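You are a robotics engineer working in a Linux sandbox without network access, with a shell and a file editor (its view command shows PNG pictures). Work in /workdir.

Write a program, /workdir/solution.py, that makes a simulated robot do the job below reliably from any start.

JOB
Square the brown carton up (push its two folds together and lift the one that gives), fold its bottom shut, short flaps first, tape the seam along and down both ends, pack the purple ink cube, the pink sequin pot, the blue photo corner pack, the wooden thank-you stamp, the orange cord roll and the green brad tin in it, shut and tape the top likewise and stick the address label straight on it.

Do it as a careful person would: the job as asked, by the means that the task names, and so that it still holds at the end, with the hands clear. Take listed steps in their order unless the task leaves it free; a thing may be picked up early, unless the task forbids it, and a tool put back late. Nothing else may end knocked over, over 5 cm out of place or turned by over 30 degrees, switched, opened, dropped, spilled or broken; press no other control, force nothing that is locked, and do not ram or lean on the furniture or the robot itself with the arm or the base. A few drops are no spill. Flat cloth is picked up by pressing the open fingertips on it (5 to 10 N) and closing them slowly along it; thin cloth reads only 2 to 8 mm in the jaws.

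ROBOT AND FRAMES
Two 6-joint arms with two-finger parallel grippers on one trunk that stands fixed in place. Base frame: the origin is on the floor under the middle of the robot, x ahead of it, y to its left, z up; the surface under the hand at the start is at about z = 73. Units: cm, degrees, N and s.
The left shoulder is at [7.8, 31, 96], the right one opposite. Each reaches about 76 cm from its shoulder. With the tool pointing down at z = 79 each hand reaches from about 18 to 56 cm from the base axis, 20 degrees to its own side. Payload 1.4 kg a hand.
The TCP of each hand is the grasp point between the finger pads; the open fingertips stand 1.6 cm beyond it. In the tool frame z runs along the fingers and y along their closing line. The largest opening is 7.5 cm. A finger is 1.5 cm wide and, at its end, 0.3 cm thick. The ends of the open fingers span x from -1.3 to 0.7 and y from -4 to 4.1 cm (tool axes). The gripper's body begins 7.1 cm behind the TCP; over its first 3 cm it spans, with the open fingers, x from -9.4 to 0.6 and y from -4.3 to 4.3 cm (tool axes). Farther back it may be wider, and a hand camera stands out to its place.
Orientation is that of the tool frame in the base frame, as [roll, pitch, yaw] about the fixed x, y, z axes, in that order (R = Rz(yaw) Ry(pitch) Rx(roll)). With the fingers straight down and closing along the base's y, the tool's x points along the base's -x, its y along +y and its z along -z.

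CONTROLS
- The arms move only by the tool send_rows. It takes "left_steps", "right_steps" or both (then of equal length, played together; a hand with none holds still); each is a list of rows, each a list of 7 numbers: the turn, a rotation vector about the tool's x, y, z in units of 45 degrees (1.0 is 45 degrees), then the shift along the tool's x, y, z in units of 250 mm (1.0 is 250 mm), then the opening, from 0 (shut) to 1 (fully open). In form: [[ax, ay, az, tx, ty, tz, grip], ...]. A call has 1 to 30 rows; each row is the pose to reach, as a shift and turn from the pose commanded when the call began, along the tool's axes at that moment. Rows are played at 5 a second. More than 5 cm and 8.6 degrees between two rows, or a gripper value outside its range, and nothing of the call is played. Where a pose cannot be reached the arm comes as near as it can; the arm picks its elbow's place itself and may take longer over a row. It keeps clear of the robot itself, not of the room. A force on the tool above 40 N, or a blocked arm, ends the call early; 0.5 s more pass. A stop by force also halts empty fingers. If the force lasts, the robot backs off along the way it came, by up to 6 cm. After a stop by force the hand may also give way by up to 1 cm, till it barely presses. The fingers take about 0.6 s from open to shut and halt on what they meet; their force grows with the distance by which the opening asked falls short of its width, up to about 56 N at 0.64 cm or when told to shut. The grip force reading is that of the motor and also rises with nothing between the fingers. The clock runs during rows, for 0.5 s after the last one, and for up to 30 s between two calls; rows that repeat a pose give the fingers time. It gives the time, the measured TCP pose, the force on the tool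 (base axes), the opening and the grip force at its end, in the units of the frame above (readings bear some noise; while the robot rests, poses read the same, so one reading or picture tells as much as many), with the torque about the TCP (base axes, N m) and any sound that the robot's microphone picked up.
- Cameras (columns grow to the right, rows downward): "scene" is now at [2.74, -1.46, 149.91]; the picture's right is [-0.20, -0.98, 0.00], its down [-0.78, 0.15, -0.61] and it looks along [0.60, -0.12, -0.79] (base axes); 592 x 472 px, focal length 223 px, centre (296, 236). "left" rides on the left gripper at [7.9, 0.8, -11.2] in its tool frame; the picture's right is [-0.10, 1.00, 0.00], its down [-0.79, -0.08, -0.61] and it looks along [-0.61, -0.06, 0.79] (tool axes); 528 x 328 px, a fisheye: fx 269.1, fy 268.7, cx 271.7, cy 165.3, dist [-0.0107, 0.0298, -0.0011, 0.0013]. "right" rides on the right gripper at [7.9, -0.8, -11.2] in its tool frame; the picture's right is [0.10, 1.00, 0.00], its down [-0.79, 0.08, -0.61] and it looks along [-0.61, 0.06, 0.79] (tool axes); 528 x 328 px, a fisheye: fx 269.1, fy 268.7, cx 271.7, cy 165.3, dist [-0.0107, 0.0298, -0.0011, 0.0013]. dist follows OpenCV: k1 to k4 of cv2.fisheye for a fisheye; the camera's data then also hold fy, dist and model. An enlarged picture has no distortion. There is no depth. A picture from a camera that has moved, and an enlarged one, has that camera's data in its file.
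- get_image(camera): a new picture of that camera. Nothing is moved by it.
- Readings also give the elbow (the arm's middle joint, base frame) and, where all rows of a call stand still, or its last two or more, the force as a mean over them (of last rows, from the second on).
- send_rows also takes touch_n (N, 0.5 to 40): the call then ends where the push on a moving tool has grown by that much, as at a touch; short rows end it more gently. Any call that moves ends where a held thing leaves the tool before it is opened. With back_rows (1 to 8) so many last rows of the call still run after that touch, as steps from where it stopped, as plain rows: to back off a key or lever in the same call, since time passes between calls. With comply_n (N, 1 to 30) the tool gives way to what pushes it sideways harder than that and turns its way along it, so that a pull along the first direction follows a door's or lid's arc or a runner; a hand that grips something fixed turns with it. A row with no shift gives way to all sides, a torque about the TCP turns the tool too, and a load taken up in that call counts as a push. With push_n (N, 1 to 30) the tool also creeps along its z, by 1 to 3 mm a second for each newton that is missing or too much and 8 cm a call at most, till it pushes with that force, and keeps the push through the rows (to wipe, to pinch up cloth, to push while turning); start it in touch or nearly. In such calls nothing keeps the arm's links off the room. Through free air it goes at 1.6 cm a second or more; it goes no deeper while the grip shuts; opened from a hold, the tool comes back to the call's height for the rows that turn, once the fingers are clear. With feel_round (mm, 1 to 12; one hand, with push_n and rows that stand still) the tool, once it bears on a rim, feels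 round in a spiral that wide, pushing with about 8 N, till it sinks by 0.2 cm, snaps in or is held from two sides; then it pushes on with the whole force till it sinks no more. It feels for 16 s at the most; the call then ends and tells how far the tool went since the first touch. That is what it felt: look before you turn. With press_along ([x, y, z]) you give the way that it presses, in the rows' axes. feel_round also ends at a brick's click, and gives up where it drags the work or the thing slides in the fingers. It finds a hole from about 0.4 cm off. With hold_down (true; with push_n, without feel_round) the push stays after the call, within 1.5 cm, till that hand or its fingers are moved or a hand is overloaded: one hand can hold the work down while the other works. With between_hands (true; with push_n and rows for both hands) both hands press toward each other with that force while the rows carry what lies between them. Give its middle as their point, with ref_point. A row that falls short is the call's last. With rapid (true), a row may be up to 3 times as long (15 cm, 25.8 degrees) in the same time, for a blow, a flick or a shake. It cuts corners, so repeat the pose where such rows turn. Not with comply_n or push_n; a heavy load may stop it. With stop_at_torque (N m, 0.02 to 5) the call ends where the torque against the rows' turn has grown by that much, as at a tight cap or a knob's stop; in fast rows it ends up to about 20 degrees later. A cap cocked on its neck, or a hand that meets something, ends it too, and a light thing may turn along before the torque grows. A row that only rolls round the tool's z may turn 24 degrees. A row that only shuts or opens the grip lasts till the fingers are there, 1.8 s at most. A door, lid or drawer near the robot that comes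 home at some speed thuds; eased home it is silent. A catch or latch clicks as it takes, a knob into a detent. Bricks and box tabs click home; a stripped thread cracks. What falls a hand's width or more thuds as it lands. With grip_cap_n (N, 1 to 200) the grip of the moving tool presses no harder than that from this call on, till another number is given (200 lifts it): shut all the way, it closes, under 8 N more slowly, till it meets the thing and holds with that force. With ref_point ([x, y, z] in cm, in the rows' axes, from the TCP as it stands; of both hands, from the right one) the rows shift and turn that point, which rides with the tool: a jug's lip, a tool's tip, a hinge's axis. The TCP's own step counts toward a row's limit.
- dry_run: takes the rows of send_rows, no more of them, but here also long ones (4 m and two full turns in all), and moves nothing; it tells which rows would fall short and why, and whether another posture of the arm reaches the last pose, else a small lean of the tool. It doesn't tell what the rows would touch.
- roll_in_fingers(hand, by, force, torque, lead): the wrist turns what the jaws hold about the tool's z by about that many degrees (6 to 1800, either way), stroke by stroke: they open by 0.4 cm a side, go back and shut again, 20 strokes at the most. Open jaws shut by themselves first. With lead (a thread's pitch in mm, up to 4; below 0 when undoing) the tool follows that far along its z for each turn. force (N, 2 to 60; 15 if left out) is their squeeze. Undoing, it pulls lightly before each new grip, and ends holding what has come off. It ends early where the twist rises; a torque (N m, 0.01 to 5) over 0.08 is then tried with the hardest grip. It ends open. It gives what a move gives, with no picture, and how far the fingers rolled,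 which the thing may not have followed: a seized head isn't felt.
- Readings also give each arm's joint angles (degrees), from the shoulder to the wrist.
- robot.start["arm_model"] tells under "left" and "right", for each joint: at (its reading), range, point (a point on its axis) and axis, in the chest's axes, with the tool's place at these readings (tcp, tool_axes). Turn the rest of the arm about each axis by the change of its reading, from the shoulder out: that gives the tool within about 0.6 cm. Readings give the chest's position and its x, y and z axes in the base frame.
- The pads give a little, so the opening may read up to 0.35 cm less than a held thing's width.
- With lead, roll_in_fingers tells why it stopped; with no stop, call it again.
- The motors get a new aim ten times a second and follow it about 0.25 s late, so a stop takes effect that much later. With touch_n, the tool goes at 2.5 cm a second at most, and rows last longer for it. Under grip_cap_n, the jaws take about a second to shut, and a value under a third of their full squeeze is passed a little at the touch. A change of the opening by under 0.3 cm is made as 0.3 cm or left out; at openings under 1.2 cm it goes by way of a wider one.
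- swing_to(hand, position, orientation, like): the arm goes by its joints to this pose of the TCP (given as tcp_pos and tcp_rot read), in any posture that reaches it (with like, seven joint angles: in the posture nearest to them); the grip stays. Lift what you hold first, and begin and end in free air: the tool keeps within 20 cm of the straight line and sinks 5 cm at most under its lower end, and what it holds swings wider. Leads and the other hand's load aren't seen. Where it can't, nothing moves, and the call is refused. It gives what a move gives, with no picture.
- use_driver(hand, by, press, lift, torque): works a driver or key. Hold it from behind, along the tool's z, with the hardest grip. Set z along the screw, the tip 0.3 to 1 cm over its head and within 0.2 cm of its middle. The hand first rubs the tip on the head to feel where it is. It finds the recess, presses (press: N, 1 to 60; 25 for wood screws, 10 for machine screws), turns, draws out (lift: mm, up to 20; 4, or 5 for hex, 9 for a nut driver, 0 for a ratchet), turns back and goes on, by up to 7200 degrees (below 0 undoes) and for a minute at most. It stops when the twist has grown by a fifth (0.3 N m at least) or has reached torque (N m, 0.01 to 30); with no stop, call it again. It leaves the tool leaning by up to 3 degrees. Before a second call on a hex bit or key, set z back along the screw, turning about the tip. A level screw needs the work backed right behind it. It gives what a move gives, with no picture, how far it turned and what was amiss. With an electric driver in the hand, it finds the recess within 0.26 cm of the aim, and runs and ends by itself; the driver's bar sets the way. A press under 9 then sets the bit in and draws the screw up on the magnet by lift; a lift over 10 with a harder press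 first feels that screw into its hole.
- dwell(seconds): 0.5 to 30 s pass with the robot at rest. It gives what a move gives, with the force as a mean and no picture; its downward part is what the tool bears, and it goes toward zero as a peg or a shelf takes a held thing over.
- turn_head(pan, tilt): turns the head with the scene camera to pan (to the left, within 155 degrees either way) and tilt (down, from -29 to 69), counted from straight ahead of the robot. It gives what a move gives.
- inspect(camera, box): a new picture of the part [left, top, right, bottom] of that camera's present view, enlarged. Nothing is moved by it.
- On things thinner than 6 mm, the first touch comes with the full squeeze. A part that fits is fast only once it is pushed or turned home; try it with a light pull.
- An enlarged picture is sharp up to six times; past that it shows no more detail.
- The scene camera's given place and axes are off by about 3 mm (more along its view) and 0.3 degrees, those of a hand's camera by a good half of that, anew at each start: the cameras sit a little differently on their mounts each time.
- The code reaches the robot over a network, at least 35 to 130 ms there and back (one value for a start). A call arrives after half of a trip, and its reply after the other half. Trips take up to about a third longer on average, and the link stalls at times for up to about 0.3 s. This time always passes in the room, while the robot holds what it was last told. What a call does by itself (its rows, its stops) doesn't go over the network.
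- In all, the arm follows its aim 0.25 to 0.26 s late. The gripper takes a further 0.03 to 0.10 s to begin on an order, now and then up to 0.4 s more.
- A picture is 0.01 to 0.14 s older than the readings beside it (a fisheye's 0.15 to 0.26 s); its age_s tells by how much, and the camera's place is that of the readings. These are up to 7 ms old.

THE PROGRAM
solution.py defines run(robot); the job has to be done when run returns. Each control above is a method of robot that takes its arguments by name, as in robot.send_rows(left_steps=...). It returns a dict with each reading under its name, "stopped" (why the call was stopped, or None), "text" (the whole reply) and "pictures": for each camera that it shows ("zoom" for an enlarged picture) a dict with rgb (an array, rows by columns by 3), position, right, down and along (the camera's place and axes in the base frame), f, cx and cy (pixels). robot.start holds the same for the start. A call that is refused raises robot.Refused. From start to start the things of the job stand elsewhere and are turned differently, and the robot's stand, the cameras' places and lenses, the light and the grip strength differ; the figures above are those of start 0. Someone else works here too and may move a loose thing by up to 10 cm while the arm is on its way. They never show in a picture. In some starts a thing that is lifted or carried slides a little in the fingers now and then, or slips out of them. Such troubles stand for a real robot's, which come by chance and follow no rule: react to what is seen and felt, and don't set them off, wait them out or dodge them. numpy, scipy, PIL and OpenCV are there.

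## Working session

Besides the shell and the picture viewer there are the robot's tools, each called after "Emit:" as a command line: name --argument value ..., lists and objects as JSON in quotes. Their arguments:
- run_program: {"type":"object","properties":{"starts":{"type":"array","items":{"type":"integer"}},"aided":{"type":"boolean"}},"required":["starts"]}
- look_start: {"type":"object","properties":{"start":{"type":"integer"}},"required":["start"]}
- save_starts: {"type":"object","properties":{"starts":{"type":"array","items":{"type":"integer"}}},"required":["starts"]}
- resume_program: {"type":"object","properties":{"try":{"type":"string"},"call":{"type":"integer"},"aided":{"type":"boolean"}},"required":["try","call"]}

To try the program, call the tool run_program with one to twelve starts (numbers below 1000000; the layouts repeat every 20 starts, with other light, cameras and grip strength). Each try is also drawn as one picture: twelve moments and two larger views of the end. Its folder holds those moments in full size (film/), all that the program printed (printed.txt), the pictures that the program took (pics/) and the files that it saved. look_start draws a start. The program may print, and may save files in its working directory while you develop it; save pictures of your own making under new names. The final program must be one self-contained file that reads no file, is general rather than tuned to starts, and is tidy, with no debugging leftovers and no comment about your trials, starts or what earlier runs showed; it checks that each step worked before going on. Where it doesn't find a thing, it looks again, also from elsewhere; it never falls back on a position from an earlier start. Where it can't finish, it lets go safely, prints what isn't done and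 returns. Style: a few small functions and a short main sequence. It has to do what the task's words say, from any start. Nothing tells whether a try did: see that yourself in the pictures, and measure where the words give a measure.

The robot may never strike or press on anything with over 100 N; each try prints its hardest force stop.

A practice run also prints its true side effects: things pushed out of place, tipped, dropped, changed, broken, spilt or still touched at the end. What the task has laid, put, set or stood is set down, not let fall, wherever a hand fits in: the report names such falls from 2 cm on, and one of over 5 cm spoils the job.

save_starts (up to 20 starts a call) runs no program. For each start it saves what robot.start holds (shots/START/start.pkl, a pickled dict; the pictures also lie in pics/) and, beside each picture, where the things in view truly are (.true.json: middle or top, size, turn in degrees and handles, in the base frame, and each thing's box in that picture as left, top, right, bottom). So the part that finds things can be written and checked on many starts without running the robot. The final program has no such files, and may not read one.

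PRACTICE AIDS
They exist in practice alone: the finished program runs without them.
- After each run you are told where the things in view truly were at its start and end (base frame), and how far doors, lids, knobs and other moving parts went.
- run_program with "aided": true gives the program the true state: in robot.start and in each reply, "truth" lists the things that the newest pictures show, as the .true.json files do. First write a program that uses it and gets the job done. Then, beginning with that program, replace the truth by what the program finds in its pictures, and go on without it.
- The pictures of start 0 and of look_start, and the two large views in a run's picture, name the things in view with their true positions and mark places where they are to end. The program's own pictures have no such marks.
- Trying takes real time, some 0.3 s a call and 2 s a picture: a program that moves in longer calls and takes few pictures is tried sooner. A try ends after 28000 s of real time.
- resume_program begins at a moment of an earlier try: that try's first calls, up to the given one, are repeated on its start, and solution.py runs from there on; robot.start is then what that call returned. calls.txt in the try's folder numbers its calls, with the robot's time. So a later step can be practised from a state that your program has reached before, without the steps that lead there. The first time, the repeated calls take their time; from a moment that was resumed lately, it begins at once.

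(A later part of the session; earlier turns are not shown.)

```bash
cd /workdir && cat aid.py cam.py see.py box.py dj.py tdev.py t1.py
```

```text
from core import *
import glob, os, re, json, pickle
np.set_printoptions(precision=2, suppress=True, linewidth=170)
CALLS=[0]
def note(*a):
    print(f'[{CALLS[0]}]', *[(np.round(x,1) if isinstance(x,(float,np.ndarray)) else x) for x in a])
def check_rows(rows):
    for h,r in rows.items():
        q,m=inverse(h,np.array([x[0] for x in r]),np.array([x[1] for x in r]))
        if m[1:].min()<.4: note('REACH',h,m.argmin(),len(m),r[m.argmin()][0],q[m.argmin()].round())
_call=Arms.call
TRUTH={}
AIMS={}; LAST={}
def _c(self,name,**k):
    r=_call(self,name,**k); CALLS[0]+=1
    if r.get('stopped') or 'out of reach' in r.get('text',''): AIMS[CALLS[0]]=({h:self.pose(h) for h in HANDS},dict(self.grip))
    else: AIMS[CALLS[0]]=(dict(self.aim),dict(self.grip))
    j=LAST.get('job')
    if j and hasattr(j,'carton'): c=j.carton; AIMS[CALLS[0]]+=(pickle.dumps(((*c.foot[:2],c.yaw,c.stance,c.flaps,c.skew),j.room.__dict__,self.load)),)
    if CALLS[0]%1==0: pickle.dump(AIMS,open('aims.pkl','wb'))
    if r.get('truth'): TRUTH.update({t['name']:t for t in r['truth']}); TRUTH['_now']={t['name']:t for t in r['truth']}
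    return r
Arms.call=_c
def start_no(): return int(re.findall(r'start(\d+)',os.getcwd())[-1])
def state(tag=''):
    s=[]
    for k,t in TRUTH.get('_now',{}).items():
        if 'carton' in k:
            n=''.join(w[0] for w in k.split()[2:]) or 'C'
            if n=='i': pass
            elif 'now' in t:
                if abs(t['now'])>1.5 and n not in('bw','rw','lw'): s.append(f"{n}={t['now']:.0f}")
            else: s.append(f"C{t['centre']} yaw{t['yaw']:.0f} tilt{t['tilt']}")
    note(tag,' '.join(s),'w',wall_angle())
def show(arms,tag,*hands,at=np.zeros(3)):
    for h in hands or HANDS:
        p,R=arms.pose(h); pc,Rc=arms.aim[h]
        note(tag,h[0],arms.point(h,at),'err',p-pc,'rerr',Rotation.from_matrix(R@Rc.T).as_rotvec(degrees=True),'F',arms.force(h),'o',arms.opening(h))
def wall_angle():
    T=TRUTH['_now']
    for k in ('left','right'):
        if f'brown carton {k} wall' in T: return T[f'brown carton {k} wall']['now']
    return 180-T['brown carton back wall']['now'] if 'brown carton back wall' in T else 90.0
def extra(r):
    return [l for l in r['text'].split('\n') if not re.match(r'(time_s|left|right|chest|head pan|truth|stops so|\s*$|\s*[\[{])',l)]
def true_gun(t,guess):
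    c,h=vec(*t['centre']),vec(*t['handles'][0])
    def res(v):
        R=Rotation.from_rotvec(v).as_matrix()@guess
        return np.r_[(R@vec(-9.2,-1.7,0)-(h-c))*10,wrap(heading(R@X)-t['yaw'])*np.linalg.norm(R[:2,0])*2,np.degrees(np.arccos(R[2,2]))-t['tilt'],v*3]
    R=Rotation.from_rotvec(optimize.least_squares(res,np.zeros(3)).x).as_matrix()@guess
    return c-R@vec(0,0,2.9),R
from core import *


# ---------------------------------------------------------------- cameras

def project(picture, points):
    """Pixels (column, row) of points in the base frame, in a picture without distortion."""
    d = points - picture["position"]
    across = np.stack([d @ picture["right"], d @ picture["down"]], -1)
    return vec(picture["cx"], picture["cy"]) + picture["f"] * across / (d @ picture["along"])[..., None]


def at_height(picture, pixels, z):
    """The points at height z that these pixels show."""
    across = (pixels - vec(picture["cx"], picture["cy"])) / picture["f"]
    rays = across @ np.array([picture["right"], picture["down"]]) + picture["along"]
    return picture["position"] + rays * (z - picture["position"][2]) / rays[..., 2:]


def corners(middle, half, axes=np.eye(3)):
    return middle + (np.array(list(itertools.product((-1, 1), repeat=3))) * half) @ axes.T


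class Eye:
    """The head camera, aimed at the table."""

    def __init__(self, arms):
        self.arms = arms
        arms.call("turn_head", pan=-15, tilt=55)
        self.whole = arms.call("get_image", camera="scene")["pictures"]["scene"]

    def look(self, points):
        """An enlarged picture that holds these points."""
        size = vec(*self.whole["rgb"].shape[1::-1])
        pixels = project(self.whole, points)
        low, high = pixels.min(0), pixels.max(0)
        half = size * np.clip(((high - low) / size).max(), 1 / 6, 1) / 2
        middle = np.clip((low + high) / 2, half, size - half)
        box = np.concatenate([middle - half, middle + half]).round().astype(int).tolist()
        return self.arms.call("inspect", camera="scene", box=box)["pictures"]["zoom"]
from cam import *


# ---------------------------------------------------------------- finding things

HUB, ROLLER, ROLLER_RADIUS = vec(3.7, .85, 5.3), vec(14.1, -5, 2.85), 1.25


def shades(picture):
    """Images of log brightness, warmth (red over blue) and greenness."""
    red, green, blue = np.log(cv2.GaussianBlur(picture["rgb"].astype(np.float32), (0, 0), .8) + 4).transpose(2, 0, 1)
    return green, red - blue, green - (red + blue) / 2


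def sample(image, pixels):
    return ndimage.map_coordinates(image, np.moveaxis(pixels[..., ::-1], -1, 0), order=1, mode="nearest")


def search(score, guess, spread, first=4000, rounds=12):
    """The parameters near guess with the best score(parameters, coarseness), and that score."""
    random = np.random.default_rng(0)
    tried = guess + random.uniform(-1, 1, (first, len(guess))) * spread
    for coarseness in np.geomspace(1, .15, rounds):
        scores = score(tried, coarseness)
        best = tried[np.argsort(-scores)[:20]]
        width = np.minimum(best.std(0), np.asarray(spread) * .2) + np.asarray(spread) * .01 * coarseness
        others = best[random.integers(0, 20, 300) * random.integers(0, 2, 300)]
        tried = np.concatenate([best, others + random.normal(size=others.shape) * width * random.random((300, 1)) * 2])
    return best[0], score(best[:1], .5)[0]


def contrast(picture, image, points, outward):
    """How clearly the image is higher inside an outline than outside, on average over the outline's points."""
    inner, outer = (sample(image, project(picture, points + s * outward)) for s in (-1, 1))
    return np.tanh(inner - outer).mean(-1)


def ring(first=0, last=345, count=24):
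    return rot(Z, np.linspace(first, last, count)) @ X


def find_rectangle(picture, image, z, half, guess, spread, sides=(0, 1, 2, 3), band=1.6, first=12000):
    """(x, y, yaw) of a level rectangle that is higher in the image than its surroundings by 1, and how well it fits."""
    outward = np.repeat(vec(-X, Y, X, -Y)[list(sides)], 12, 0)
    outline = (outward + np.cross(Z, outward) * np.tile(np.linspace(-.9, .9, 12), len(sides))[:, None]) * (*half, 0)

    def score(poses, coarseness):
        places, turns = np.column_stack([poses[:, :2], np.full(len(poses), z)])[:, None], rot(Z, -poses[:, 2])
        return contrast(picture, image, places + outline @ turns, band * coarseness * outward @ turns)

    return search(score, guess, spread, first)


def blobs(mask, least):
    """The pixels (column, row) of each connected part of the mask, the largest first."""
    labels, count = ndimage.label(ndimage.binary_opening(mask))
    sizes = np.bincount(labels.ravel(), minlength=2)[1:]
    return [np.argwhere(labels == i + 1)[:, ::-1].astype(float) for i in np.argsort(-sizes) if sizes[i] >= least]


def find_gun(picture):
    """Origin and axes of the tape gun on the table, from its teal hub and handle."""
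    _, warmth, greenness = shades(picture)
    scale = picture["f"] / np.linalg.norm(at_height(picture, vec(296, 236), TABLE) - picture["position"])
    parts = blobs((warmth < -.55) & (greenness > .12), 6 * scale ** 2)
    for handle, hub in itertools.permutations(parts[:5], 2):
        outlines = [cv2.convexHull(at_height(picture, part, z)[:, :2].astype(np.float32))
                    for part, z in ((handle, TABLE + 3.0), (hub, TABLE + 5.4))]
        (middle, size, _), (centre, width, _) = (cv2.minAreaRect(outline) for outline in outlines)
        span = vec(*centre, 0) - vec(*middle, 0)
        if max(size) > 12 and 5 < min(width) <= max(width) < 9 and 11 < np.linalg.norm(span) < 15:
            axes = rot(Z, heading(span) - 11.4)
            return vec(*centre, TABLE) - axes @ vec(3.7, .85, 0), axes
    raise Failed("the tape gun is not in view")


def find_held_gun(picture, origin, axes):
    """Origin and axes of the gun in the hand, which are near these, from the outlines of its hub, tape and roller."""
    light, warmth, _ = shades(picture)
    rim = unit(np.cross((origin + axes @ ROLLER - picture["position"]) @ axes, Z))
    rim, span = rim * np.sign(rim[0]), np.linspace(vec(10.5, -.65, 2.85), vec(13, -5.55, 2.85), 10)
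    outlines = [(warmth / .6, HUB + 3.85 * ring(), -ring()), (-light / .5, ROLLER + 2.45 * Z + 1.2 * ring(), ring()),
                (warmth / .5, span + 2.42 * Z, Z[None]), (warmth / .5, span - 2.42 * Z, -Z[None]),
                (warmth / .5, ROLLER + 1.27 * rim + np.linspace(-2, 2, 10)[:, None] * Z, rim[None])]

    def moved(changes):
        return origin + changes[..., :3], Rotation.from_rotvec(changes[..., 3:], degrees=True).as_matrix() @ axes

    def score(changes, coarseness):
        origins, turned = moved(changes)
        turned = turned.transpose(0, 2, 1)
        fits = [contrast(picture, image, origins[:, None] + points @ turned, outward @ turned * coarseness)
                for image, points, outward in outlines]
        return (2 * fits[0] + sum(fits[1:])) / 6 - ((changes / (1.5, 1.5, 1.5, 4, 4, 4)) ** 2).sum(1) * .004

    change, fit = search(score, np.zeros(6), (2.5, 2.5, 2.5, 5, 5, 5), 12000, 24)
    note("held gun", change, fit * 100)
    if fit < .45:
        raise Failed("the tape gun is not seen in the hand")
    return moved(change)


def find_label(picture, guess, spread):
    """Middle and axes of the label on its feeder; x runs along the label, away from its free end."""
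    (x, y, yaw), fit = find_rectangle(picture, shades(picture)[0] / .6, TABLE + 7.5, (5.7, 3.8), guess, spread, band=.9)
    if fit < .55:
        raise Failed("the label is not in view")
    return vec(x, y, TABLE + 7.5), rot(Z, yaw)


class Room:
    """The table and the things round the carton."""

    def __init__(self, picture):
        light, warmth, _ = shades(picture)
        grid = np.stack(np.meshgrid(np.arange(15, 60, .25), np.arange(-70, 30), [TABLE], indexing="ij"), -1)[:, :, 0]
        profile = np.median(sample(light, project(picture, grid)), 1)
        self.edge = 16.3 + np.argmax(profile[4:] - profile[:-4]) / 4
        usual = np.percentile(sample(warmth, project(picture, grid[grid[:, 0, 0] > self.edge])), 40)
        self.gun = find_gun(picture)
        self.label = find_label(picture, vec(self.edge + 28, 12, 0), (14, 18, 35))
        (x, y, yaw), _ = find_rectangle(picture, -light / .6, TABLE + .8, (7.9, 11.6), vec(self.edge + 13, 16, 0), (12, 18, 90), first=24000)
        self.tray = block((x, y, TABLE), (7.9, 11.6, 1), rot(Z, yaw))
        coolness = np.maximum(usual + .03 - warmth, 0) / .12
        (x, y, yaw), _ = find_rectangle(picture, coolness, TABLE, (2, 21), vec(self.edge + 42, -18, 0), (12, 22, 30), (0, 0, 0, 1, 3), 1.2)
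        self.card = block(vec(x, y, TABLE + 14) + rot(Z, yaw) @ vec(5, 0, 0), (5, 23, 15), rot(Z, yaw) @ rot(Y, 8))
        self.flat = find_rectangle(picture, warmth / .15, TABLE + .9, (12.6, 18.4), vec(self.edge + 18, -24, 0), (14, 18, 45))
        self.packed = False

    def blocks(self):
        """What the arms have to keep clear of, but for the carton."""
        (label, along), (tray, half, across, _) = self.label, self.tray
        things = [block((self.edge + 50, 0, TABLE - 10), (51, 100, 10)), *BODY,
                  block((80, 66, 100), (50, 20, 50)), self.card,
                  block(label + along @ vec(2.6, 0, -3.8), (5.9, 6, 3.8), along), block(label, (5.7, 3.8, .1), along),
                  self.tray, block(tray, (6.1, 10, 1 if self.packed else 3.4), across)]
        if self.gun:
            origin, axes = self.gun
            things += [block(origin + axes @ vec(3.7, .85, 2.7), (5, 2.1, 2.8), axes @ rot(Z, a)) for a in (0, 45, 90, 135)]
            things += [block(origin + axes @ vec(-8.9, -1.7, 2.9), (6.5, 1.2, 1.7), axes),
                       block(origin + axes @ vec(12, -2.5, 2.8), (4.5, 1.5, 2.8), axes @ rot(Z, -55))]
        return things
from see import *


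# ---------------------------------------------------------------- the carton

LONG, WIDE, HIGH, FLAP, CARD = 22.0, 15.0, 10.1, 7.5, .35
FLAT, LYING, BOTTOM_UP, LYING_TAPED, UPRIGHT = range(5)
OPEN, HALF_SHUT, SHUT = (0, 0, 0, 0), (0, 0, 90, 90), (90, 90, 90, 90)


class Carton:
    """The carton on the table: x runs away from the robot, y along its long walls, z up from the table."""

    def __init__(self, x, y, yaw, stance, flaps=OPEN, skew=0.0):
        self.foot, self.yaw, self.axes = vec(x, y, TABLE), yaw, rot(Z, yaw)
        self.stance, self.flaps, self.skew, self.shut = stance, vec(*flaps), skew, min(flaps) > 60
        self.rim = HIGH + FLAP * (stance == BOTTOM_UP)
        self.top = self.rim + .3

    def folded(self, flaps):
        return Carton(*self.foot[:2], self.yaw, self.stance, flaps, self.skew)

    def at(self, x, y, z):
        return self.foot + self.axes @ vec(x, y, z)

    def box(self, low, high):
        low, high = vec(*low), vec(*high)
        return block(self.at(*(low + high) / 2), (high - low) / 2, self.axes)

    def blocks(self):
        """The room that the carton takes."""
        if self.stance == FLAT:
            return [self.box((-12.6, -26, 0), (12.6, 11, 1.2))]
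        if self.stance in (LYING, LYING_TAPED):
            return [self.box((-12.6, -11.4, 0), (12.6 if self.stance == LYING else 5.4, 11.4, 15.7))]
        return [self.box((-7.9, -11.4, 0), (7.9, 11.4, self.top if self.shut else self.top + FLAP))]


def panels(stance, shapes):
    """Corners of the four walls and their flaps, hinge first, for rows of (x, y, yaw, skew, four flap angles)."""
    outward, reach = vec(-X, X, Y, -Y), vec(WIDE, WIDE, LONG, LONG)[:, None] / 2 + CARD
    along = np.cross(Z, outward) * (reach[::-1] - .2)
    low = FLAP if stance in (LYING, BOTTOM_UP) else .2
    rim = np.broadcast_to(outward * reach + (low + HIGH) * Z, (len(shapes), 4, 3))
    flaps = FLAP * (cos(shapes[:, 4:, None]) * Z - sin(shapes[:, 4:, None]) * outward)
    quads = np.concatenate([np.stack([rim - along, rim + along, rim + along + way, rim - along + way], 2)
                            for way in (-(low + HIGH) * Z, flaps)], 1)
    quads[..., 1] += quads[..., 0] * sin(shapes[:, 3, None, None])
    if stance in (LYING, LYING_TAPED):
        quads = (quads - (low + HIGH / 2) * Z) @ rot(Y, 90) + (WIDE / 2 + CARD) * Z
    return quads @ rot(Z, -shapes[:, 2])[:, None] + (shapes[:, :3] * (1, 1, 0) + TABLE * Z)[:, None, None]


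def in_sight(eye, points, quads):
    """Which points are hidden from the eye by none of the quadrangles."""
    sides = np.stack(np.broadcast_arrays((quads[:, 1] - quads[:, 0]), quads[:, 3] - quads[:, 0], unit(points - eye)[:, None]), -1)
    u, v, depth = np.moveaxis((np.linalg.pinv(sides) @ (points[:, None] - quads[:, 0])[..., None])[..., 0], -1, 0)
    return ~((np.abs(u - .5) < .51) & (np.abs(v - .5) < .51) & (depth > .7)).any(1)


def find_carton(picture, guess, reach=12):
    """The squared carton near the guess, with its flap angles, and how well its edges fit the picture."""
    light, warmth, _ = shades(picture)
    eye, shape = picture["position"], vec(*guess.foot[:2], guess.yaw, 0, *guess.flaps)
    edges = [(panel, side, (side + 1) % 4, t) for panel in range(8) for side in range(4)
             if side or panel > 3 and guess.flaps[panel - 4] > 45
             for t in np.linspace(.12, .88, 4 if side % 2 else 9 - panel % 4 // 2 * 3)]

    def outline(shapes, chosen):
        quads, (panel, first, last) = panels(guess.stance, shapes), chosen[:, :3].T.astype(int)
        ways = quads[:, panel, last] - quads[:, panel, first]
        return quads[:, panel, first] + ways * chosen[:, 3:], ways

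    for band, spread, count in ((1.6, (reach, reach, 3 * reach, 0, 0, 0, 0, 0), 3000), (.9, (1, 1, 4, 8, 20, 20, 20, 20), 1000)):
        chosen = np.array(edges)
        chosen = chosen[in_sight(eye, outline(shape[None], chosen)[0][0], panels(guess.stance, shape[None])[0])]

        def score(shapes, coarseness):
            points, ways = outline(shapes, chosen)
            across = unit(np.cross(ways, points - eye)) * band * coarseness
            pixels = [project(picture, points + s * across) for s in (-1, 1)]
            steps = [(sample(image, pixels[0]) - sample(image, pixels[1])) / size for image, size in ((light, .5), (warmth, .15))]
            return np.tanh(np.hypot(*steps)).mean(1) - np.abs(shapes[:, 3:] - (0, *guess.flaps)).sum(1) * 3e-4

        shape, fit = search(score, shape, spread, count, 16)
    return Carton(*shape[:3], guess.stance, shape[4:], shape[3]), fit


# ---------------------------------------------------------------- what all steps share

class Job:
    """The arms, the head camera and what is known of the table."""

    def __init__(self, robot):
        self.arms = Arms(robot)
        for hand in HANDS:
            self.arms.travel(hand, forward(hand, PARK[hand])[:2], 1, [block((50, 0, TABLE - 10), (100, 100, 20))])
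        self.eye = Eye(self.arms)
        self.room = Room(self.eye.look(corners(vec(48, -15, TABLE), (32, 55, 0))))
        (x, y, yaw), _ = self.room.flat
        self.carton = Carton(*(vec(x, y, 0) + WIDE / 2 * rot(Z, yaw) @ Y)[:2], yaw, FLAT)

    def locate(self, guess, reach=12):
        """Find the squared carton near where it is thought to be."""
        picture = self.eye.look(corners(guess.at(0, 0, 11), (11 + reach / 2, 13 + reach / 2, 13)))
        self.carton, fit = find_carton(picture, guess, reach)
        seen(self, picture, guess, fit)
        return self.carton

    def locate_gun(self):
        self.room.gun = find_gun(self.eye.look(corners(self.room.gun[0] + 3 * Z, (24, 22, 3))))
        return self.room.gun

    def blocks(self):
        return self.room.blocks() + self.carton.blocks()

    def travel(self, hand, goal, grip, also=()):
        self.arms.travel(hand, goal, grip, self.blocks() + list(also))

    def park(self, *hands):
        for hand in hands or HANDS:
            goal = forward(hand, PARK[hand])[:2]
            if np.linalg.norm(self.arms.aim[hand][0] - goal[0]) > 1:
                self.travel(hand, goal, self.arms.grip[hand])

    def middle_place(self, stance):
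        """Where both hands reach into the carton."""
        return Carton(max(41, self.room.edge + 9), -15.5, 0, stance)

    def taping_place(self, stance):
        """Where the right arm passes the left one with the gun."""
        return Carton(max(42, self.room.edge + 11), -18.5, 37, stance, HALF_SHUT)
from tape import *
def true_carton(stance):
    T=TRUTH['_now']; t=T['brown carton']; yaw=wrap(t['yaw']+90,180); C=rot(Z,yaw)
    o=np.array(t['centre'])+C@rot(Y,90*max(0,stance-1))@[0,0,7.65]
    return Carton(o[0],o[1],yaw,stance)
def seen(job,picture,guess,fit):
    c=job.carton; T=TRUTH.get('_now',{}); e=''
    if 'brown carton' in T: t=true_carton(c.stance); e=vec(*(c.foot-t.foot)[:2],c.yaw-t.yaw); state()
    note('carton',c.foot[:2],c.yaw,'skew',c.skew,c.flaps.round(),'fit',fit*100,'moved',vec(*(c.foot-guess.foot)[:2],c.yaw-guess.yaw),'err',e)
    pickle.dump(dict(pic=picture,truth=T,stance=c.stance,flaps=tuple(guess.flaps),guess=(*guess.foot[:2],guess.yaw)),open(f'look{CALLS[0]}.pkl','wb'))
def true_roller(r):
    T=TRUTH.get('_now',{})
    if 'teal tape gun' not in T or 'brown carton' not in T: return ''
    o,R=true_gun(T['teal tape gun'],r.arms.pose('right')[1]@r.grip.T); c=true_carton(r.job.carton.stance)
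    return (o+R@ROLLER-c.at(0,0,c.top))@c.axes
def seen_gun(r,picture,origin,axes):
    c=r.job.carton; note('roller seen',(origin+axes@ROLLER-c.at(0,0,c.top))@c.axes,'true',true_roller(r))
    pickle.dump(dict(pic=picture,pose=r.arms.pose('right'),truth=TRUTH.get('_now')),open(f'gun{CALLS[0]}.pkl','wb'))
class Dev(Job):
    def __init__(s,robot,run=None,resume=False):
        LAST['job']=s
        if resume:
            s.arms=Arms(robot)
            d=pickle.load(open(f'/workdir/rooms/{start_no()}.pkl','rb')); s.room=Room.__new__(Room)
            s.eye=Eye.__new__(Eye); s.eye.arms=s.arms; s.eye.whole=d['whole']
            TRUTH['_now']={t['name']:t for t in robot.start.get('truth') or []}
            CALLS[0]=resume
            AIMS.update({k:v for k,v in pickle.load(open(glob.glob(f'/workdir/runs/{run}_*/aims.pkl')[0],'rb')).items() if k<=resume})
            s.arms.aim,s.arms.grip=map(dict,AIMS[resume][:2])
            c,s.room.__dict__,s.arms.load=pickle.loads(AIMS[resume][2])
            s.carton=Carton(*c) if len(c)>5 else Carton(*c[:4],SHUT if c[4] else OPEN)
        else:
            Job.__init__(s,robot)
            pickle.dump(dict(room=s.room.__dict__,whole=s.eye.whole),open(f'/workdir/rooms/{start_no()}.pkl','wb'))
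    def look(s): s.eye.look(corners(s.carton.at(0,0,11),(13,14,12))); state()
from dj import *
def brief():
    T=TRUTH['_now']; t=T.get('brown carton',{})
    return f"C{t.get('centre')} {t.get('yaw')} {t.get('tilt')} "+' '.join(f"{k.split()[2][0]}{t['now']:.0f}" for k,t in T.items() if 'flap' in k and k.split()[2] in('front','back') and t['now']>5)
def thing(word):
    return ' '.join(f"{t.get('centre')} yaw {t.get('yaw')} tilt {t.get('tilt')} z {t.get('foot_top_z')}" for k,t in TRUTH['_now'].items() if word in k)
from tdev import *
def run(robot):
    job=Dev(robot,'080',216)
    c=job.carton
    quarter_turn(job,Carton(c.foot[0]+1,c.foot[1]-1,10,LYING_TAPED)); note('TURNED')
    quarter_turn(job,Carton(43,-22,-5,UPRIGHT)); note('UPRIGHT')
```

```bash
cd /workdir && cat job.py
```

```text
from box import *


# ---------------------------------------------------------------- squaring the carton up

TIP = vec(-.25, 0, 1.6)
CORNER = vec(.5, 0, 1.6)
PAD = vec(.5, -3.75, 1.6)


def placed(point, axes, at):
    """The tool pose that puts the tool's point `at` on this point."""
    return point - axes @ at, axes


def fold(angle, inward=0.0):
    """Where the right fold is, from the middle of the lowest wall, when the walls stand at this angle."""
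    return vec(0, -LONG / 2 - (WIDE - inward) * cos(angle), CARD + (WIDE - inward) * sin(angle))


def hold_heights(arms, **heights):
    for _ in range(4):
        errors = {hand: height - arms.pose(hand)[0][2] for hand, height in heights.items()}
        if max(map(abs, errors.values())) > .07:
            arms.shift(**{hand: error * Z for hand, error in errors.items()})


def take_folds(job, carton):
    """Stand a fingertip on the table beside each fold of the flat carton."""
    arms, blocks = job.arms, job.room.blocks()

    def left(x, lean, pitch, twist):
        axes = tool(carton.yaw + twist, -lean, pitch)
        return [placed(carton.at(x, y, 0), axes, CORNER) for y in (12.6, 10.3)]

    def right(pitch, twist):
        axes = tool(carton.yaw + twist, 16, pitch)
        return [placed(carton.at(x, 0, 0) + carton.axes @ shift, axes, PAD) for shift in (-27.6 * Y, fold(90), fold(145))]

    x, *rest = easiest("left", ((0, -2, -3.5), (35, 28), (20, 30, 40, 50), (0, -12, 12, 24)), left, 0, blocks,
                       lambda x, lean, pitch, twist: abs(twist) / 3 - x - lean + abs(pitch - 30) / 5, room=2)
    goals = {"left": (*left(x, *rest)[0], 0)}
    goals["right"] = (*right(*easiest("right", ((20, 30, 40), (0, -12, 12)), right, 1, blocks,
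                                      lambda pitch, twist: pitch / 3 + abs(twist)))[0], 1)
    for hand, (p, axes, grip) in goals.items():
        job.travel(hand, (p + 5 * Z, axes), grip)
    arms.play({hand: [(p + 1.3 * Z, axes)] for hand, (p, axes, _) in goals.items()}, 2)
    arms.settle({hand: (p + 1.1 * Z, axes) for hand, (p, axes, _) in goals.items()}, .3)
    return x, {hand: arms.touch_down(hand) for hand in HANDS}


def pop_open(job, carton, floor, level):
    """Push the folds together at the height of their hinges and lift the right one; whether it gave."""
    arms, along = job.arms, carton.axes @ Y
    hold_heights(arms, left=floor["left"] + .25, right=floor["right"] + level)
    arms.shift(.5, left=-1.8 * along, right=.3 * along)
    arms.shift(left=-.5 * Z)

    def lag():
        p, axes = arms.aim["right"]
        return (p + axes @ PAD - arms.point("right", PAD)) @ along

    free = lag()
    for _ in range(10):
        arms.shift(right=.5 * along)
        if lag() - free > .6:
            break
    start, axes = arms.aim["right"]

    def pushing(angle, by):
        return start + carton.axes @ (fold(angle) - fold(2)) + by * along, axes

    path = [pushing(angle, np.interp(angle, (2, 17, 45), (0, 5, 2.5))) for angle in range(5, 57, 4)]
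    for part in (path[:4], path[4:8], path[8:]):
        arms.play({"right": part}, 1.5)
        note(wall_angle(), TRUTH["brown carton inside"]["top"][2], arms.force("right"), arms.point("right", PAD)[2])
    for angle in (60, 66, None):
        span = np.linalg.norm(arms.point("right", PAD) - arms.point("left", CORNER))
        note("span", span, arms.force("right"))
        if span < 34.5:
            return pushing
        if angle:
            path.append(pushing(angle, 2.5))
            arms.play({"right": path[-1:]}, 1.5)
    arms.play({"right": path[::-1] + [pushing(2, -2.5)]}, 1.5)
    return None


def lean_over(job, carton, start, end):
    """With a fingertip bearing on the top of the lying carton, lean its walls from start to end and let them back."""
    arms, step = job.arms, 4.5 * np.sign(end - start)
    axes, lowest = arms.aim["right"][1], arms.point("right", PAD)[2] - WIDE * (sin(start) - sin(end))
    way_back = []
    for angle in np.arange(start, end + 3 * step, step):
        wall = carton.axes @ vec(0, -cos(angle), sin(angle))
        way_back.insert(0, (arms.aim["right"][0] + wall * (1 + abs(end - angle) / 40), axes))
        easing = np.clip((arms.force("right") @ wall - 7) / 25, -.2, .5)
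        arms.shift(right=carton.axes @ (fold(angle + step) - fold(angle)) + easing * wall)
        note("lean", angle + step, wall_angle(), arms.force("right"), arms.point("right", PAD)[2] - lowest)
        if arms.point("right", PAD)[2] < lowest + .35:
            break
    arms.call("dwell", seconds=20)
    state()
    arms.play({"right": way_back + [(way_back[-1][0] + 4 * Z, axes)]}, 1.5)


def square_up(job):
    arms = job.arms
    carton = job.carton
    x, floor = take_folds(job, carton)
    pushing = pop_open(job, carton, floor, .8)
    if not pushing:
        raise Failed("the carton does not open")
    along = carton.axes @ Y
    slide = np.clip(carton.at(0, 11, 0)[1] + 12, 0, 10)
    arms.play({"right": [pushing(66, .8)], "left": [(arms.aim["left"][0] + 2 * Z, arms.aim["left"][1])]}, 1.5)
    note(floor, arms.pose("left")[0], arms.aim["left"][0]); state()
    foot, axes = arms.aim["left"]
    paths = {"left": [], "right": []}
    for t in np.linspace(0, 1, 9)[1:]:
        p, turned = pushing(66 + 32 * t, .8 - .4 * t)
        paths["right"].append((p - slide * t * along - .3 * t * Z, turned))
        paths["left"].append((foot - slide * t * along + t * Z, axes))
    arms.play(paths)
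    show(arms, "98", "right", at=PAD); state()
    for _ in range(4):
        if arms.force("right")[2] < 5:
            arms.shift(right=-.25 * Z)
    show(arms, "press", "right", at=PAD); state()
    arms.shift(left=axes @ vec(0, 0, -8) + 6 * Z)
    job.carton = Carton(*carton.at(0, -slide, 0)[:2], carton.yaw, LYING)
    job.park("left")
    state()
    lean_over(job, carton, 95, 134)
    job.park("right")
    job.locate(job.carton)


# ---------------------------------------------------------------- turning the carton over

HEEL = vec(-1, 0, 1.6)
MIDDLE = {BOTTOM_UP: FLAP + HIGH / 2, LYING_TAPED: CARD + WIDE / 2, UPRIGHT: (CARD + HIGH) / 2}
SQUEEZE = 12.0


def cone(spread, swing):
    """A tool that points to the right, but for a spread toward ahead (swing 0) or down (swing 90)."""
    slant = vec(cos(swing), 0, -sin(swing))
    z, x = sin(spread) * slant - cos(spread) * Y, cos(spread) * slant + sin(spread) * Y
    return np.column_stack([x, np.cross(z, x), z])


def stand_up(job, goal):
    """Pinch the upper flap of the carton's open end, lift it, and roll the carton onto its other end as goal."""
    arms, carton, blocks = job.arms, job.carton, job.room.blocks()
    height, depth = 1.5 * CARD + WIDE, MIDDLE[goal.stance] + HIGH / 2
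    first = carton.at(-HIGH / 2, 0, height)
    rolling = [goal.at(*(rot(Y, tilt) @ vec(-depth, 0, height) - (WIDE / 2 + CARD) * X)) for tilt in (65, 72, 78, 84, 90)]
    top = TABLE + np.hypot(depth, height) + 1.3
    hinges = [first]
    for t, rise in ((.15, .4), (.3, .75), (.5, 1), (.75, 1), (1, .9)):
        hinges.append((first + (rolling[0] - first) * t) * (1, 1, 0) + Z * (first[2] + (top - first[2]) * rise))
    hinges += rolling
    yaws = np.interp(range(11), (0, 5), (carton.yaw, goal.yaw))

    def poses(spread, swing, y):
        swings = np.interp(range(11), (0, 2, 5, 6, 10), (swing, swing + 5, 76, 77, 86))
        path = [placed(hinge + rot(Z, yaw) @ (rot(Y, angle) @ vec(-4.3, y, 0)), rot(Z, yaw) @ cone(spread, angle), TIP)
                for hinge, yaw, angle in zip(hinges, yaws, swings)]
        edge, slant = carton.at(-HIGH / 2 - FLAP, y, height + .7), carton.axes @ rot(Y, swing) @ X
        return [placed(edge + deep * slant, path[0][1], TIP) for deep in (-3, 3.2)] + path

    path = poses(*easiest("left", ((40, 50, 60, 70), (20, 28, 36), (0, 2.5, 5)), poses, .8, blocks,
                          lambda spread, swing, y: abs(spread - 50) / 5 + swing / 2 + y))
    job.travel("left", path[0], .8)
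    arms.settle({"left": path[0]}, .3)
    sag = arms.aim["left"][0] - path[0][0]
    path = [(p + sag, axes) for p, axes in path]
    arms.play({"left": path[1:2]}, 1.5)
    arms.play({"left": [(*path[1], .4), (*path[2], .1), (*path[2], 0), (*path[2], 0)]}, 1)
    note(arms.opening("left")); state()
    for part in (path[3:5], path[5:8], path[8:9], path[9:]):
        arms.play({"left": part}, 1.5, 4)
        note(arms.force("left")); state()
    p, axes = path[-1]
    arms.play({"left": [(p, axes, .5), (p + goal.axes @ vec(-.8, 0, .6), axes, .9),
                        (p + goal.axes @ vec(-1, 1, 1.2), axes, .9), (p + goal.axes @ vec(-.8, 4, 6), axes, .9)]}, 1.5)
    state()
    job.carton = goal
    job.park("left")
    job.locate(goal)


def quarter_turn(job, goal):
    """Take the taped carton between two fingertips, off its middle, so that it swings over as it is lifted."""
    arms, carton, blocks = job.arms, job.carton, job.room.blocks()
    spot = vec(-5.3, 0, .9) if carton.stance == BOTTOM_UP else vec(-3, 0, 0)
    start, end = carton.at(*spot + MIDDLE[carton.stance] * Z), goal.at(*rot(Y, 90) @ spot + MIDDLE[goal.stance] * Z)
    top = TABLE + np.hypot(start[2] - TABLE, end[2] - TABLE) + 1.2
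    heights = start[2], start[2] + 1.5, top - 1.5, top, top, top - 1.5, end[2] + 1.5, end[2] - .2
    stations = [((start + (end - start) * t) * (1, 1, 0) + height * Z, rot(Z, carton.yaw + (goal.yaw - carton.yaw) * turned))
                for height, t, turned in zip(heights, (0, 0, .1, .2, .5, .7, .9, 1), (0, 0, .2, .5, 1, 1, 1, 1))]

    def holding(hand, depth, lean, pitch):
        return [placed(p + axes @ Y * SIDE[hand] * (LONG / 2 + CARD - depth), axes @ tool(0, -SIDE[hand] * lean, pitch), TIP)
                for p, axes in stations]

    slants = {hand: easiest(hand, ((45, 55, 65), range(-20, 51, 10)), lambda *slant: holding(hand, 0, *slant) + holding(hand, -4, *slant),
                            0, blocks, lambda lean, pitch: abs(pitch) / 3 + abs(lean - 55) / 5) for hand in HANDS}

    def squeezing(depth, i):
        return {hand: [braced(hand, *holding(hand, depth, *slants[hand])[i], (-SIDE[hand] * SQUEEZE * stations[i][1] @ Y, TIP))] for hand in HANDS}

    def push(i):
        return (arms.force("left") - arms.force("right")) @ stations[i][1] @ Y / 2

    apart = {hand: holding(hand, -2, *slants[hand])[0] for hand in HANDS}
    for hand in HANDS:
        job.travel(hand, holding(hand, -4, *slants[hand])[0], 0)
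    arms.play({hand: [apart[hand]] for hand in HANDS}, 1.5)
    note(arms.point("left", TIP) - start, arms.point("right", TIP) - start)
    for depth in np.arange(-1.5, 1.7, .5):
        arms.play(squeezing(depth, 0), 1, 3)
        note(depth, push(0), arms.force("left"), arms.force("right"), (arms.point("left", TIP) - start) @ carton.axes, (arms.point("right", TIP) - start) @ carton.axes, brief())
        if push(0) > SQUEEZE - 1:
            break
    for i in range(1, len(stations)):
        arms.play(squeezing(depth, i), 1, 3)
        note(depth, push(i), arms.force("left"), arms.force("right"), *[(arms.point(h, TIP) - stations[i][0]) @ stations[i][1] for h in HANDS], brief(), *extra(arms.reading))
        depth += np.clip((SQUEEZE - push(i)) / 10, -.3, .4)
    arms.play({hand: holding(hand, -4, *slants[hand])[-1:] for hand in HANDS}, 1, 3)
    job.carton = goal
    job.park()
    job.locate(goal)


def slide(job, goal):
    """Pinch the near long flap and slide the carton over the table to the goal."""
    arms = job.arms
    for _ in range(4):
        carton = job.carton
        if np.linalg.norm(carton.foot - goal.foot) < 2 and abs(carton.yaw - goal.yaw) < 5:
            return
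        places = [Carton(*(carton.foot + (goal.foot - carton.foot) * t)[:2], carton.yaw + (goal.yaw - carton.yaw) * t, carton.stance)
                  for t in np.linspace(0, 1, 5)]

        def poses(lean, y):
            return [placed(place.at(-(WIDE + CARD) / 2, y, place.rim + FLAP + z), tool(place.yaw, -lean, 0, 90), TIP)
                    for place, z in zip([carton] + places + [goal], (3, *[-3] * 5, 3))]

        path = poses(*easiest("left", ((20, 30, 40), (0, 3, 6)), poses, .8, job.room.blocks(), lambda lean, y: lean / 5 + y))
        job.travel("left", path[0], .8)
        arms.settle({"left": path[0]}, .3)
        sag = arms.aim["left"][0] - path[0][0]
        path = [(p + sag, axes) for p, axes in path]
        arms.play({"left": path[1:2]}, 1.5)
        arms.play({"left": [(*path[1], grip) for grip in (.5, .3, .15, 0, 0)]})
        arms.play({"left": path[2:-1]}, 1, 3)
        arms.jaws(left=.6)
        arms.play({"left": path[-1:]}, 1.5)
        job.carton = goal
        job.park("left")
        job.locate(goal)
    raise Failed("the carton does not slide into place")


# ---------------------------------------------------------------- shutting an end

def on_flap(hinge, outward, angle, radius):
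    """A point on the outer face of a flap that is folded by this angle."""
    return hinge + (CARD * cos(angle) - radius * sin(angle)) * outward + (radius * cos(angle) + CARD * sin(angle)) * Z


def fold_short_flaps(job):
    """Fold both short flaps in as far as they go and hold them there, so that they spring back to level."""
    arms, carton, blocks = job.arms, job.carton, job.room.blocks()
    rim = carton.rim
    long_flaps = [carton.box((s * 7.7 - .2, -11, 0), (s * 7.7 + .2, 11, rim + FLAP)) for s in (1, -1)]

    def arc(hand, pitch, angles=(-18, 90, 135)):
        outward = SIDE[hand] * carton.axes @ Y
        axes = tool(carton.yaw, -30 * SIDE[hand], pitch, 90 * SIDE[hand])
        return [placed(on_flap(carton.at(0, SIDE[hand] * LONG / 2, rim - CARD), outward, angle, 5.6), axes, TIP) for angle in angles]

    pitch = {hand: easiest(hand, ((0, 4, 8, 12, 16),), lambda pitch: arc(hand, pitch), .6, blocks + long_flaps,
                           lambda pitch: pitch * 2, room=1)[0] for hand in HANDS}
    for hand in HANDS:
        job.travel(hand, arc(hand, pitch[hand], [-35])[0], .6)
    offsets = {hand: np.zeros(3) for hand in HANDS}
    for angle in (-20, -10, 0, 6, 12, 18, 24, 32, 40, 50, 60, 70, 80, 90, 100, 110, 118, 125, 130, 135, 140):
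        arms.track({hand: arc(hand, pitch[hand], [angle])[0] for hand in HANDS}, dict.fromkeys(HANDS, TIP), offsets)
        if angle > 85 and angle % 10 == 0 and angle not in range(100, 135): note(angle, arms.force("left"), arms.force("right"), offsets["left"], offsets["right"]); state()
        if max(np.linalg.norm(arms.force(hand)) for hand in HANDS) > 14:
            if angle < 120:
                raise Failed("the short flaps do not fold")
            break
    arms.call("dwell", seconds=20)
    arms.play({hand: arc(hand, pitch[hand], range(120, 29, -15)) for hand in HANDS}, 2)
    arms.shift(left=3 * Z, right=3 * Z)
    job.park()
    job.locate(carton.folded(HALF_SHUT))


def fold_long_flaps(job):
    """Fold both long flaps down by the fingers' sloping sides, and leave the fingers lying across the seam."""
    arms, carton = job.arms, job.carton

    def pose(hand, angle, axes, above=0):
        across, _, up = axes @ vec(-8.4, 0, -6.8) @ carton.axes
        overhang, slope = np.interp(angle, (0, 30, 64), (3, 2.8, 1.3)), min(heading(vec(abs(across), up)), 90 - angle)
        x = (WIDE + CARD) / 2 - FLAP * sin(angle) + overhang * cos(slope)
        z = carton.top + FLAP * cos(angle) - overhang * sin(slope) + above
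        return placed(carton.at(SIDE[hand] * x, SIDE[hand] * 3.5, z), axes, HEEL)

    def right(lean, pitch):
        return [pose("right", angle, tool(carton.yaw, lean, pitch), 3) for angle in (0, 90)]

    axes = {"left": tool(carton.yaw, -48, 0, 180), "right": tool(carton.yaw, *easiest(
        "right", ((0, 8, 16), range(-8, 13, 4)), right, 0, job.room.blocks(), lambda lean, pitch: 2.5 * pitch - lean))}

    def poses(angle, above=0):
        return {hand: pose(hand, angle, axes[hand], above) for hand in HANDS}

    for hand, goal in poses(0, 3).items():
        job.travel(hand, goal, 0)
    tips, offsets = dict.fromkeys(HANDS, HEEL), dict.fromkeys(HANDS, np.zeros(3))
    arms.track(poses(0, 1.5), tips, offsets)
    for angle in (0, 5, 10, 15, 20, 26, 33, 41, 50, 59, 68, 76, 83, 88, 90):
        arms.track(poses(angle), tips, offsets)
        if max(np.linalg.norm(arms.force(hand)) for hand in HANDS) > 22:
            if angle < 80:
                raise Failed("the long flaps do not fold")
            break
    job.carton = carton.folded(SHUT)
```

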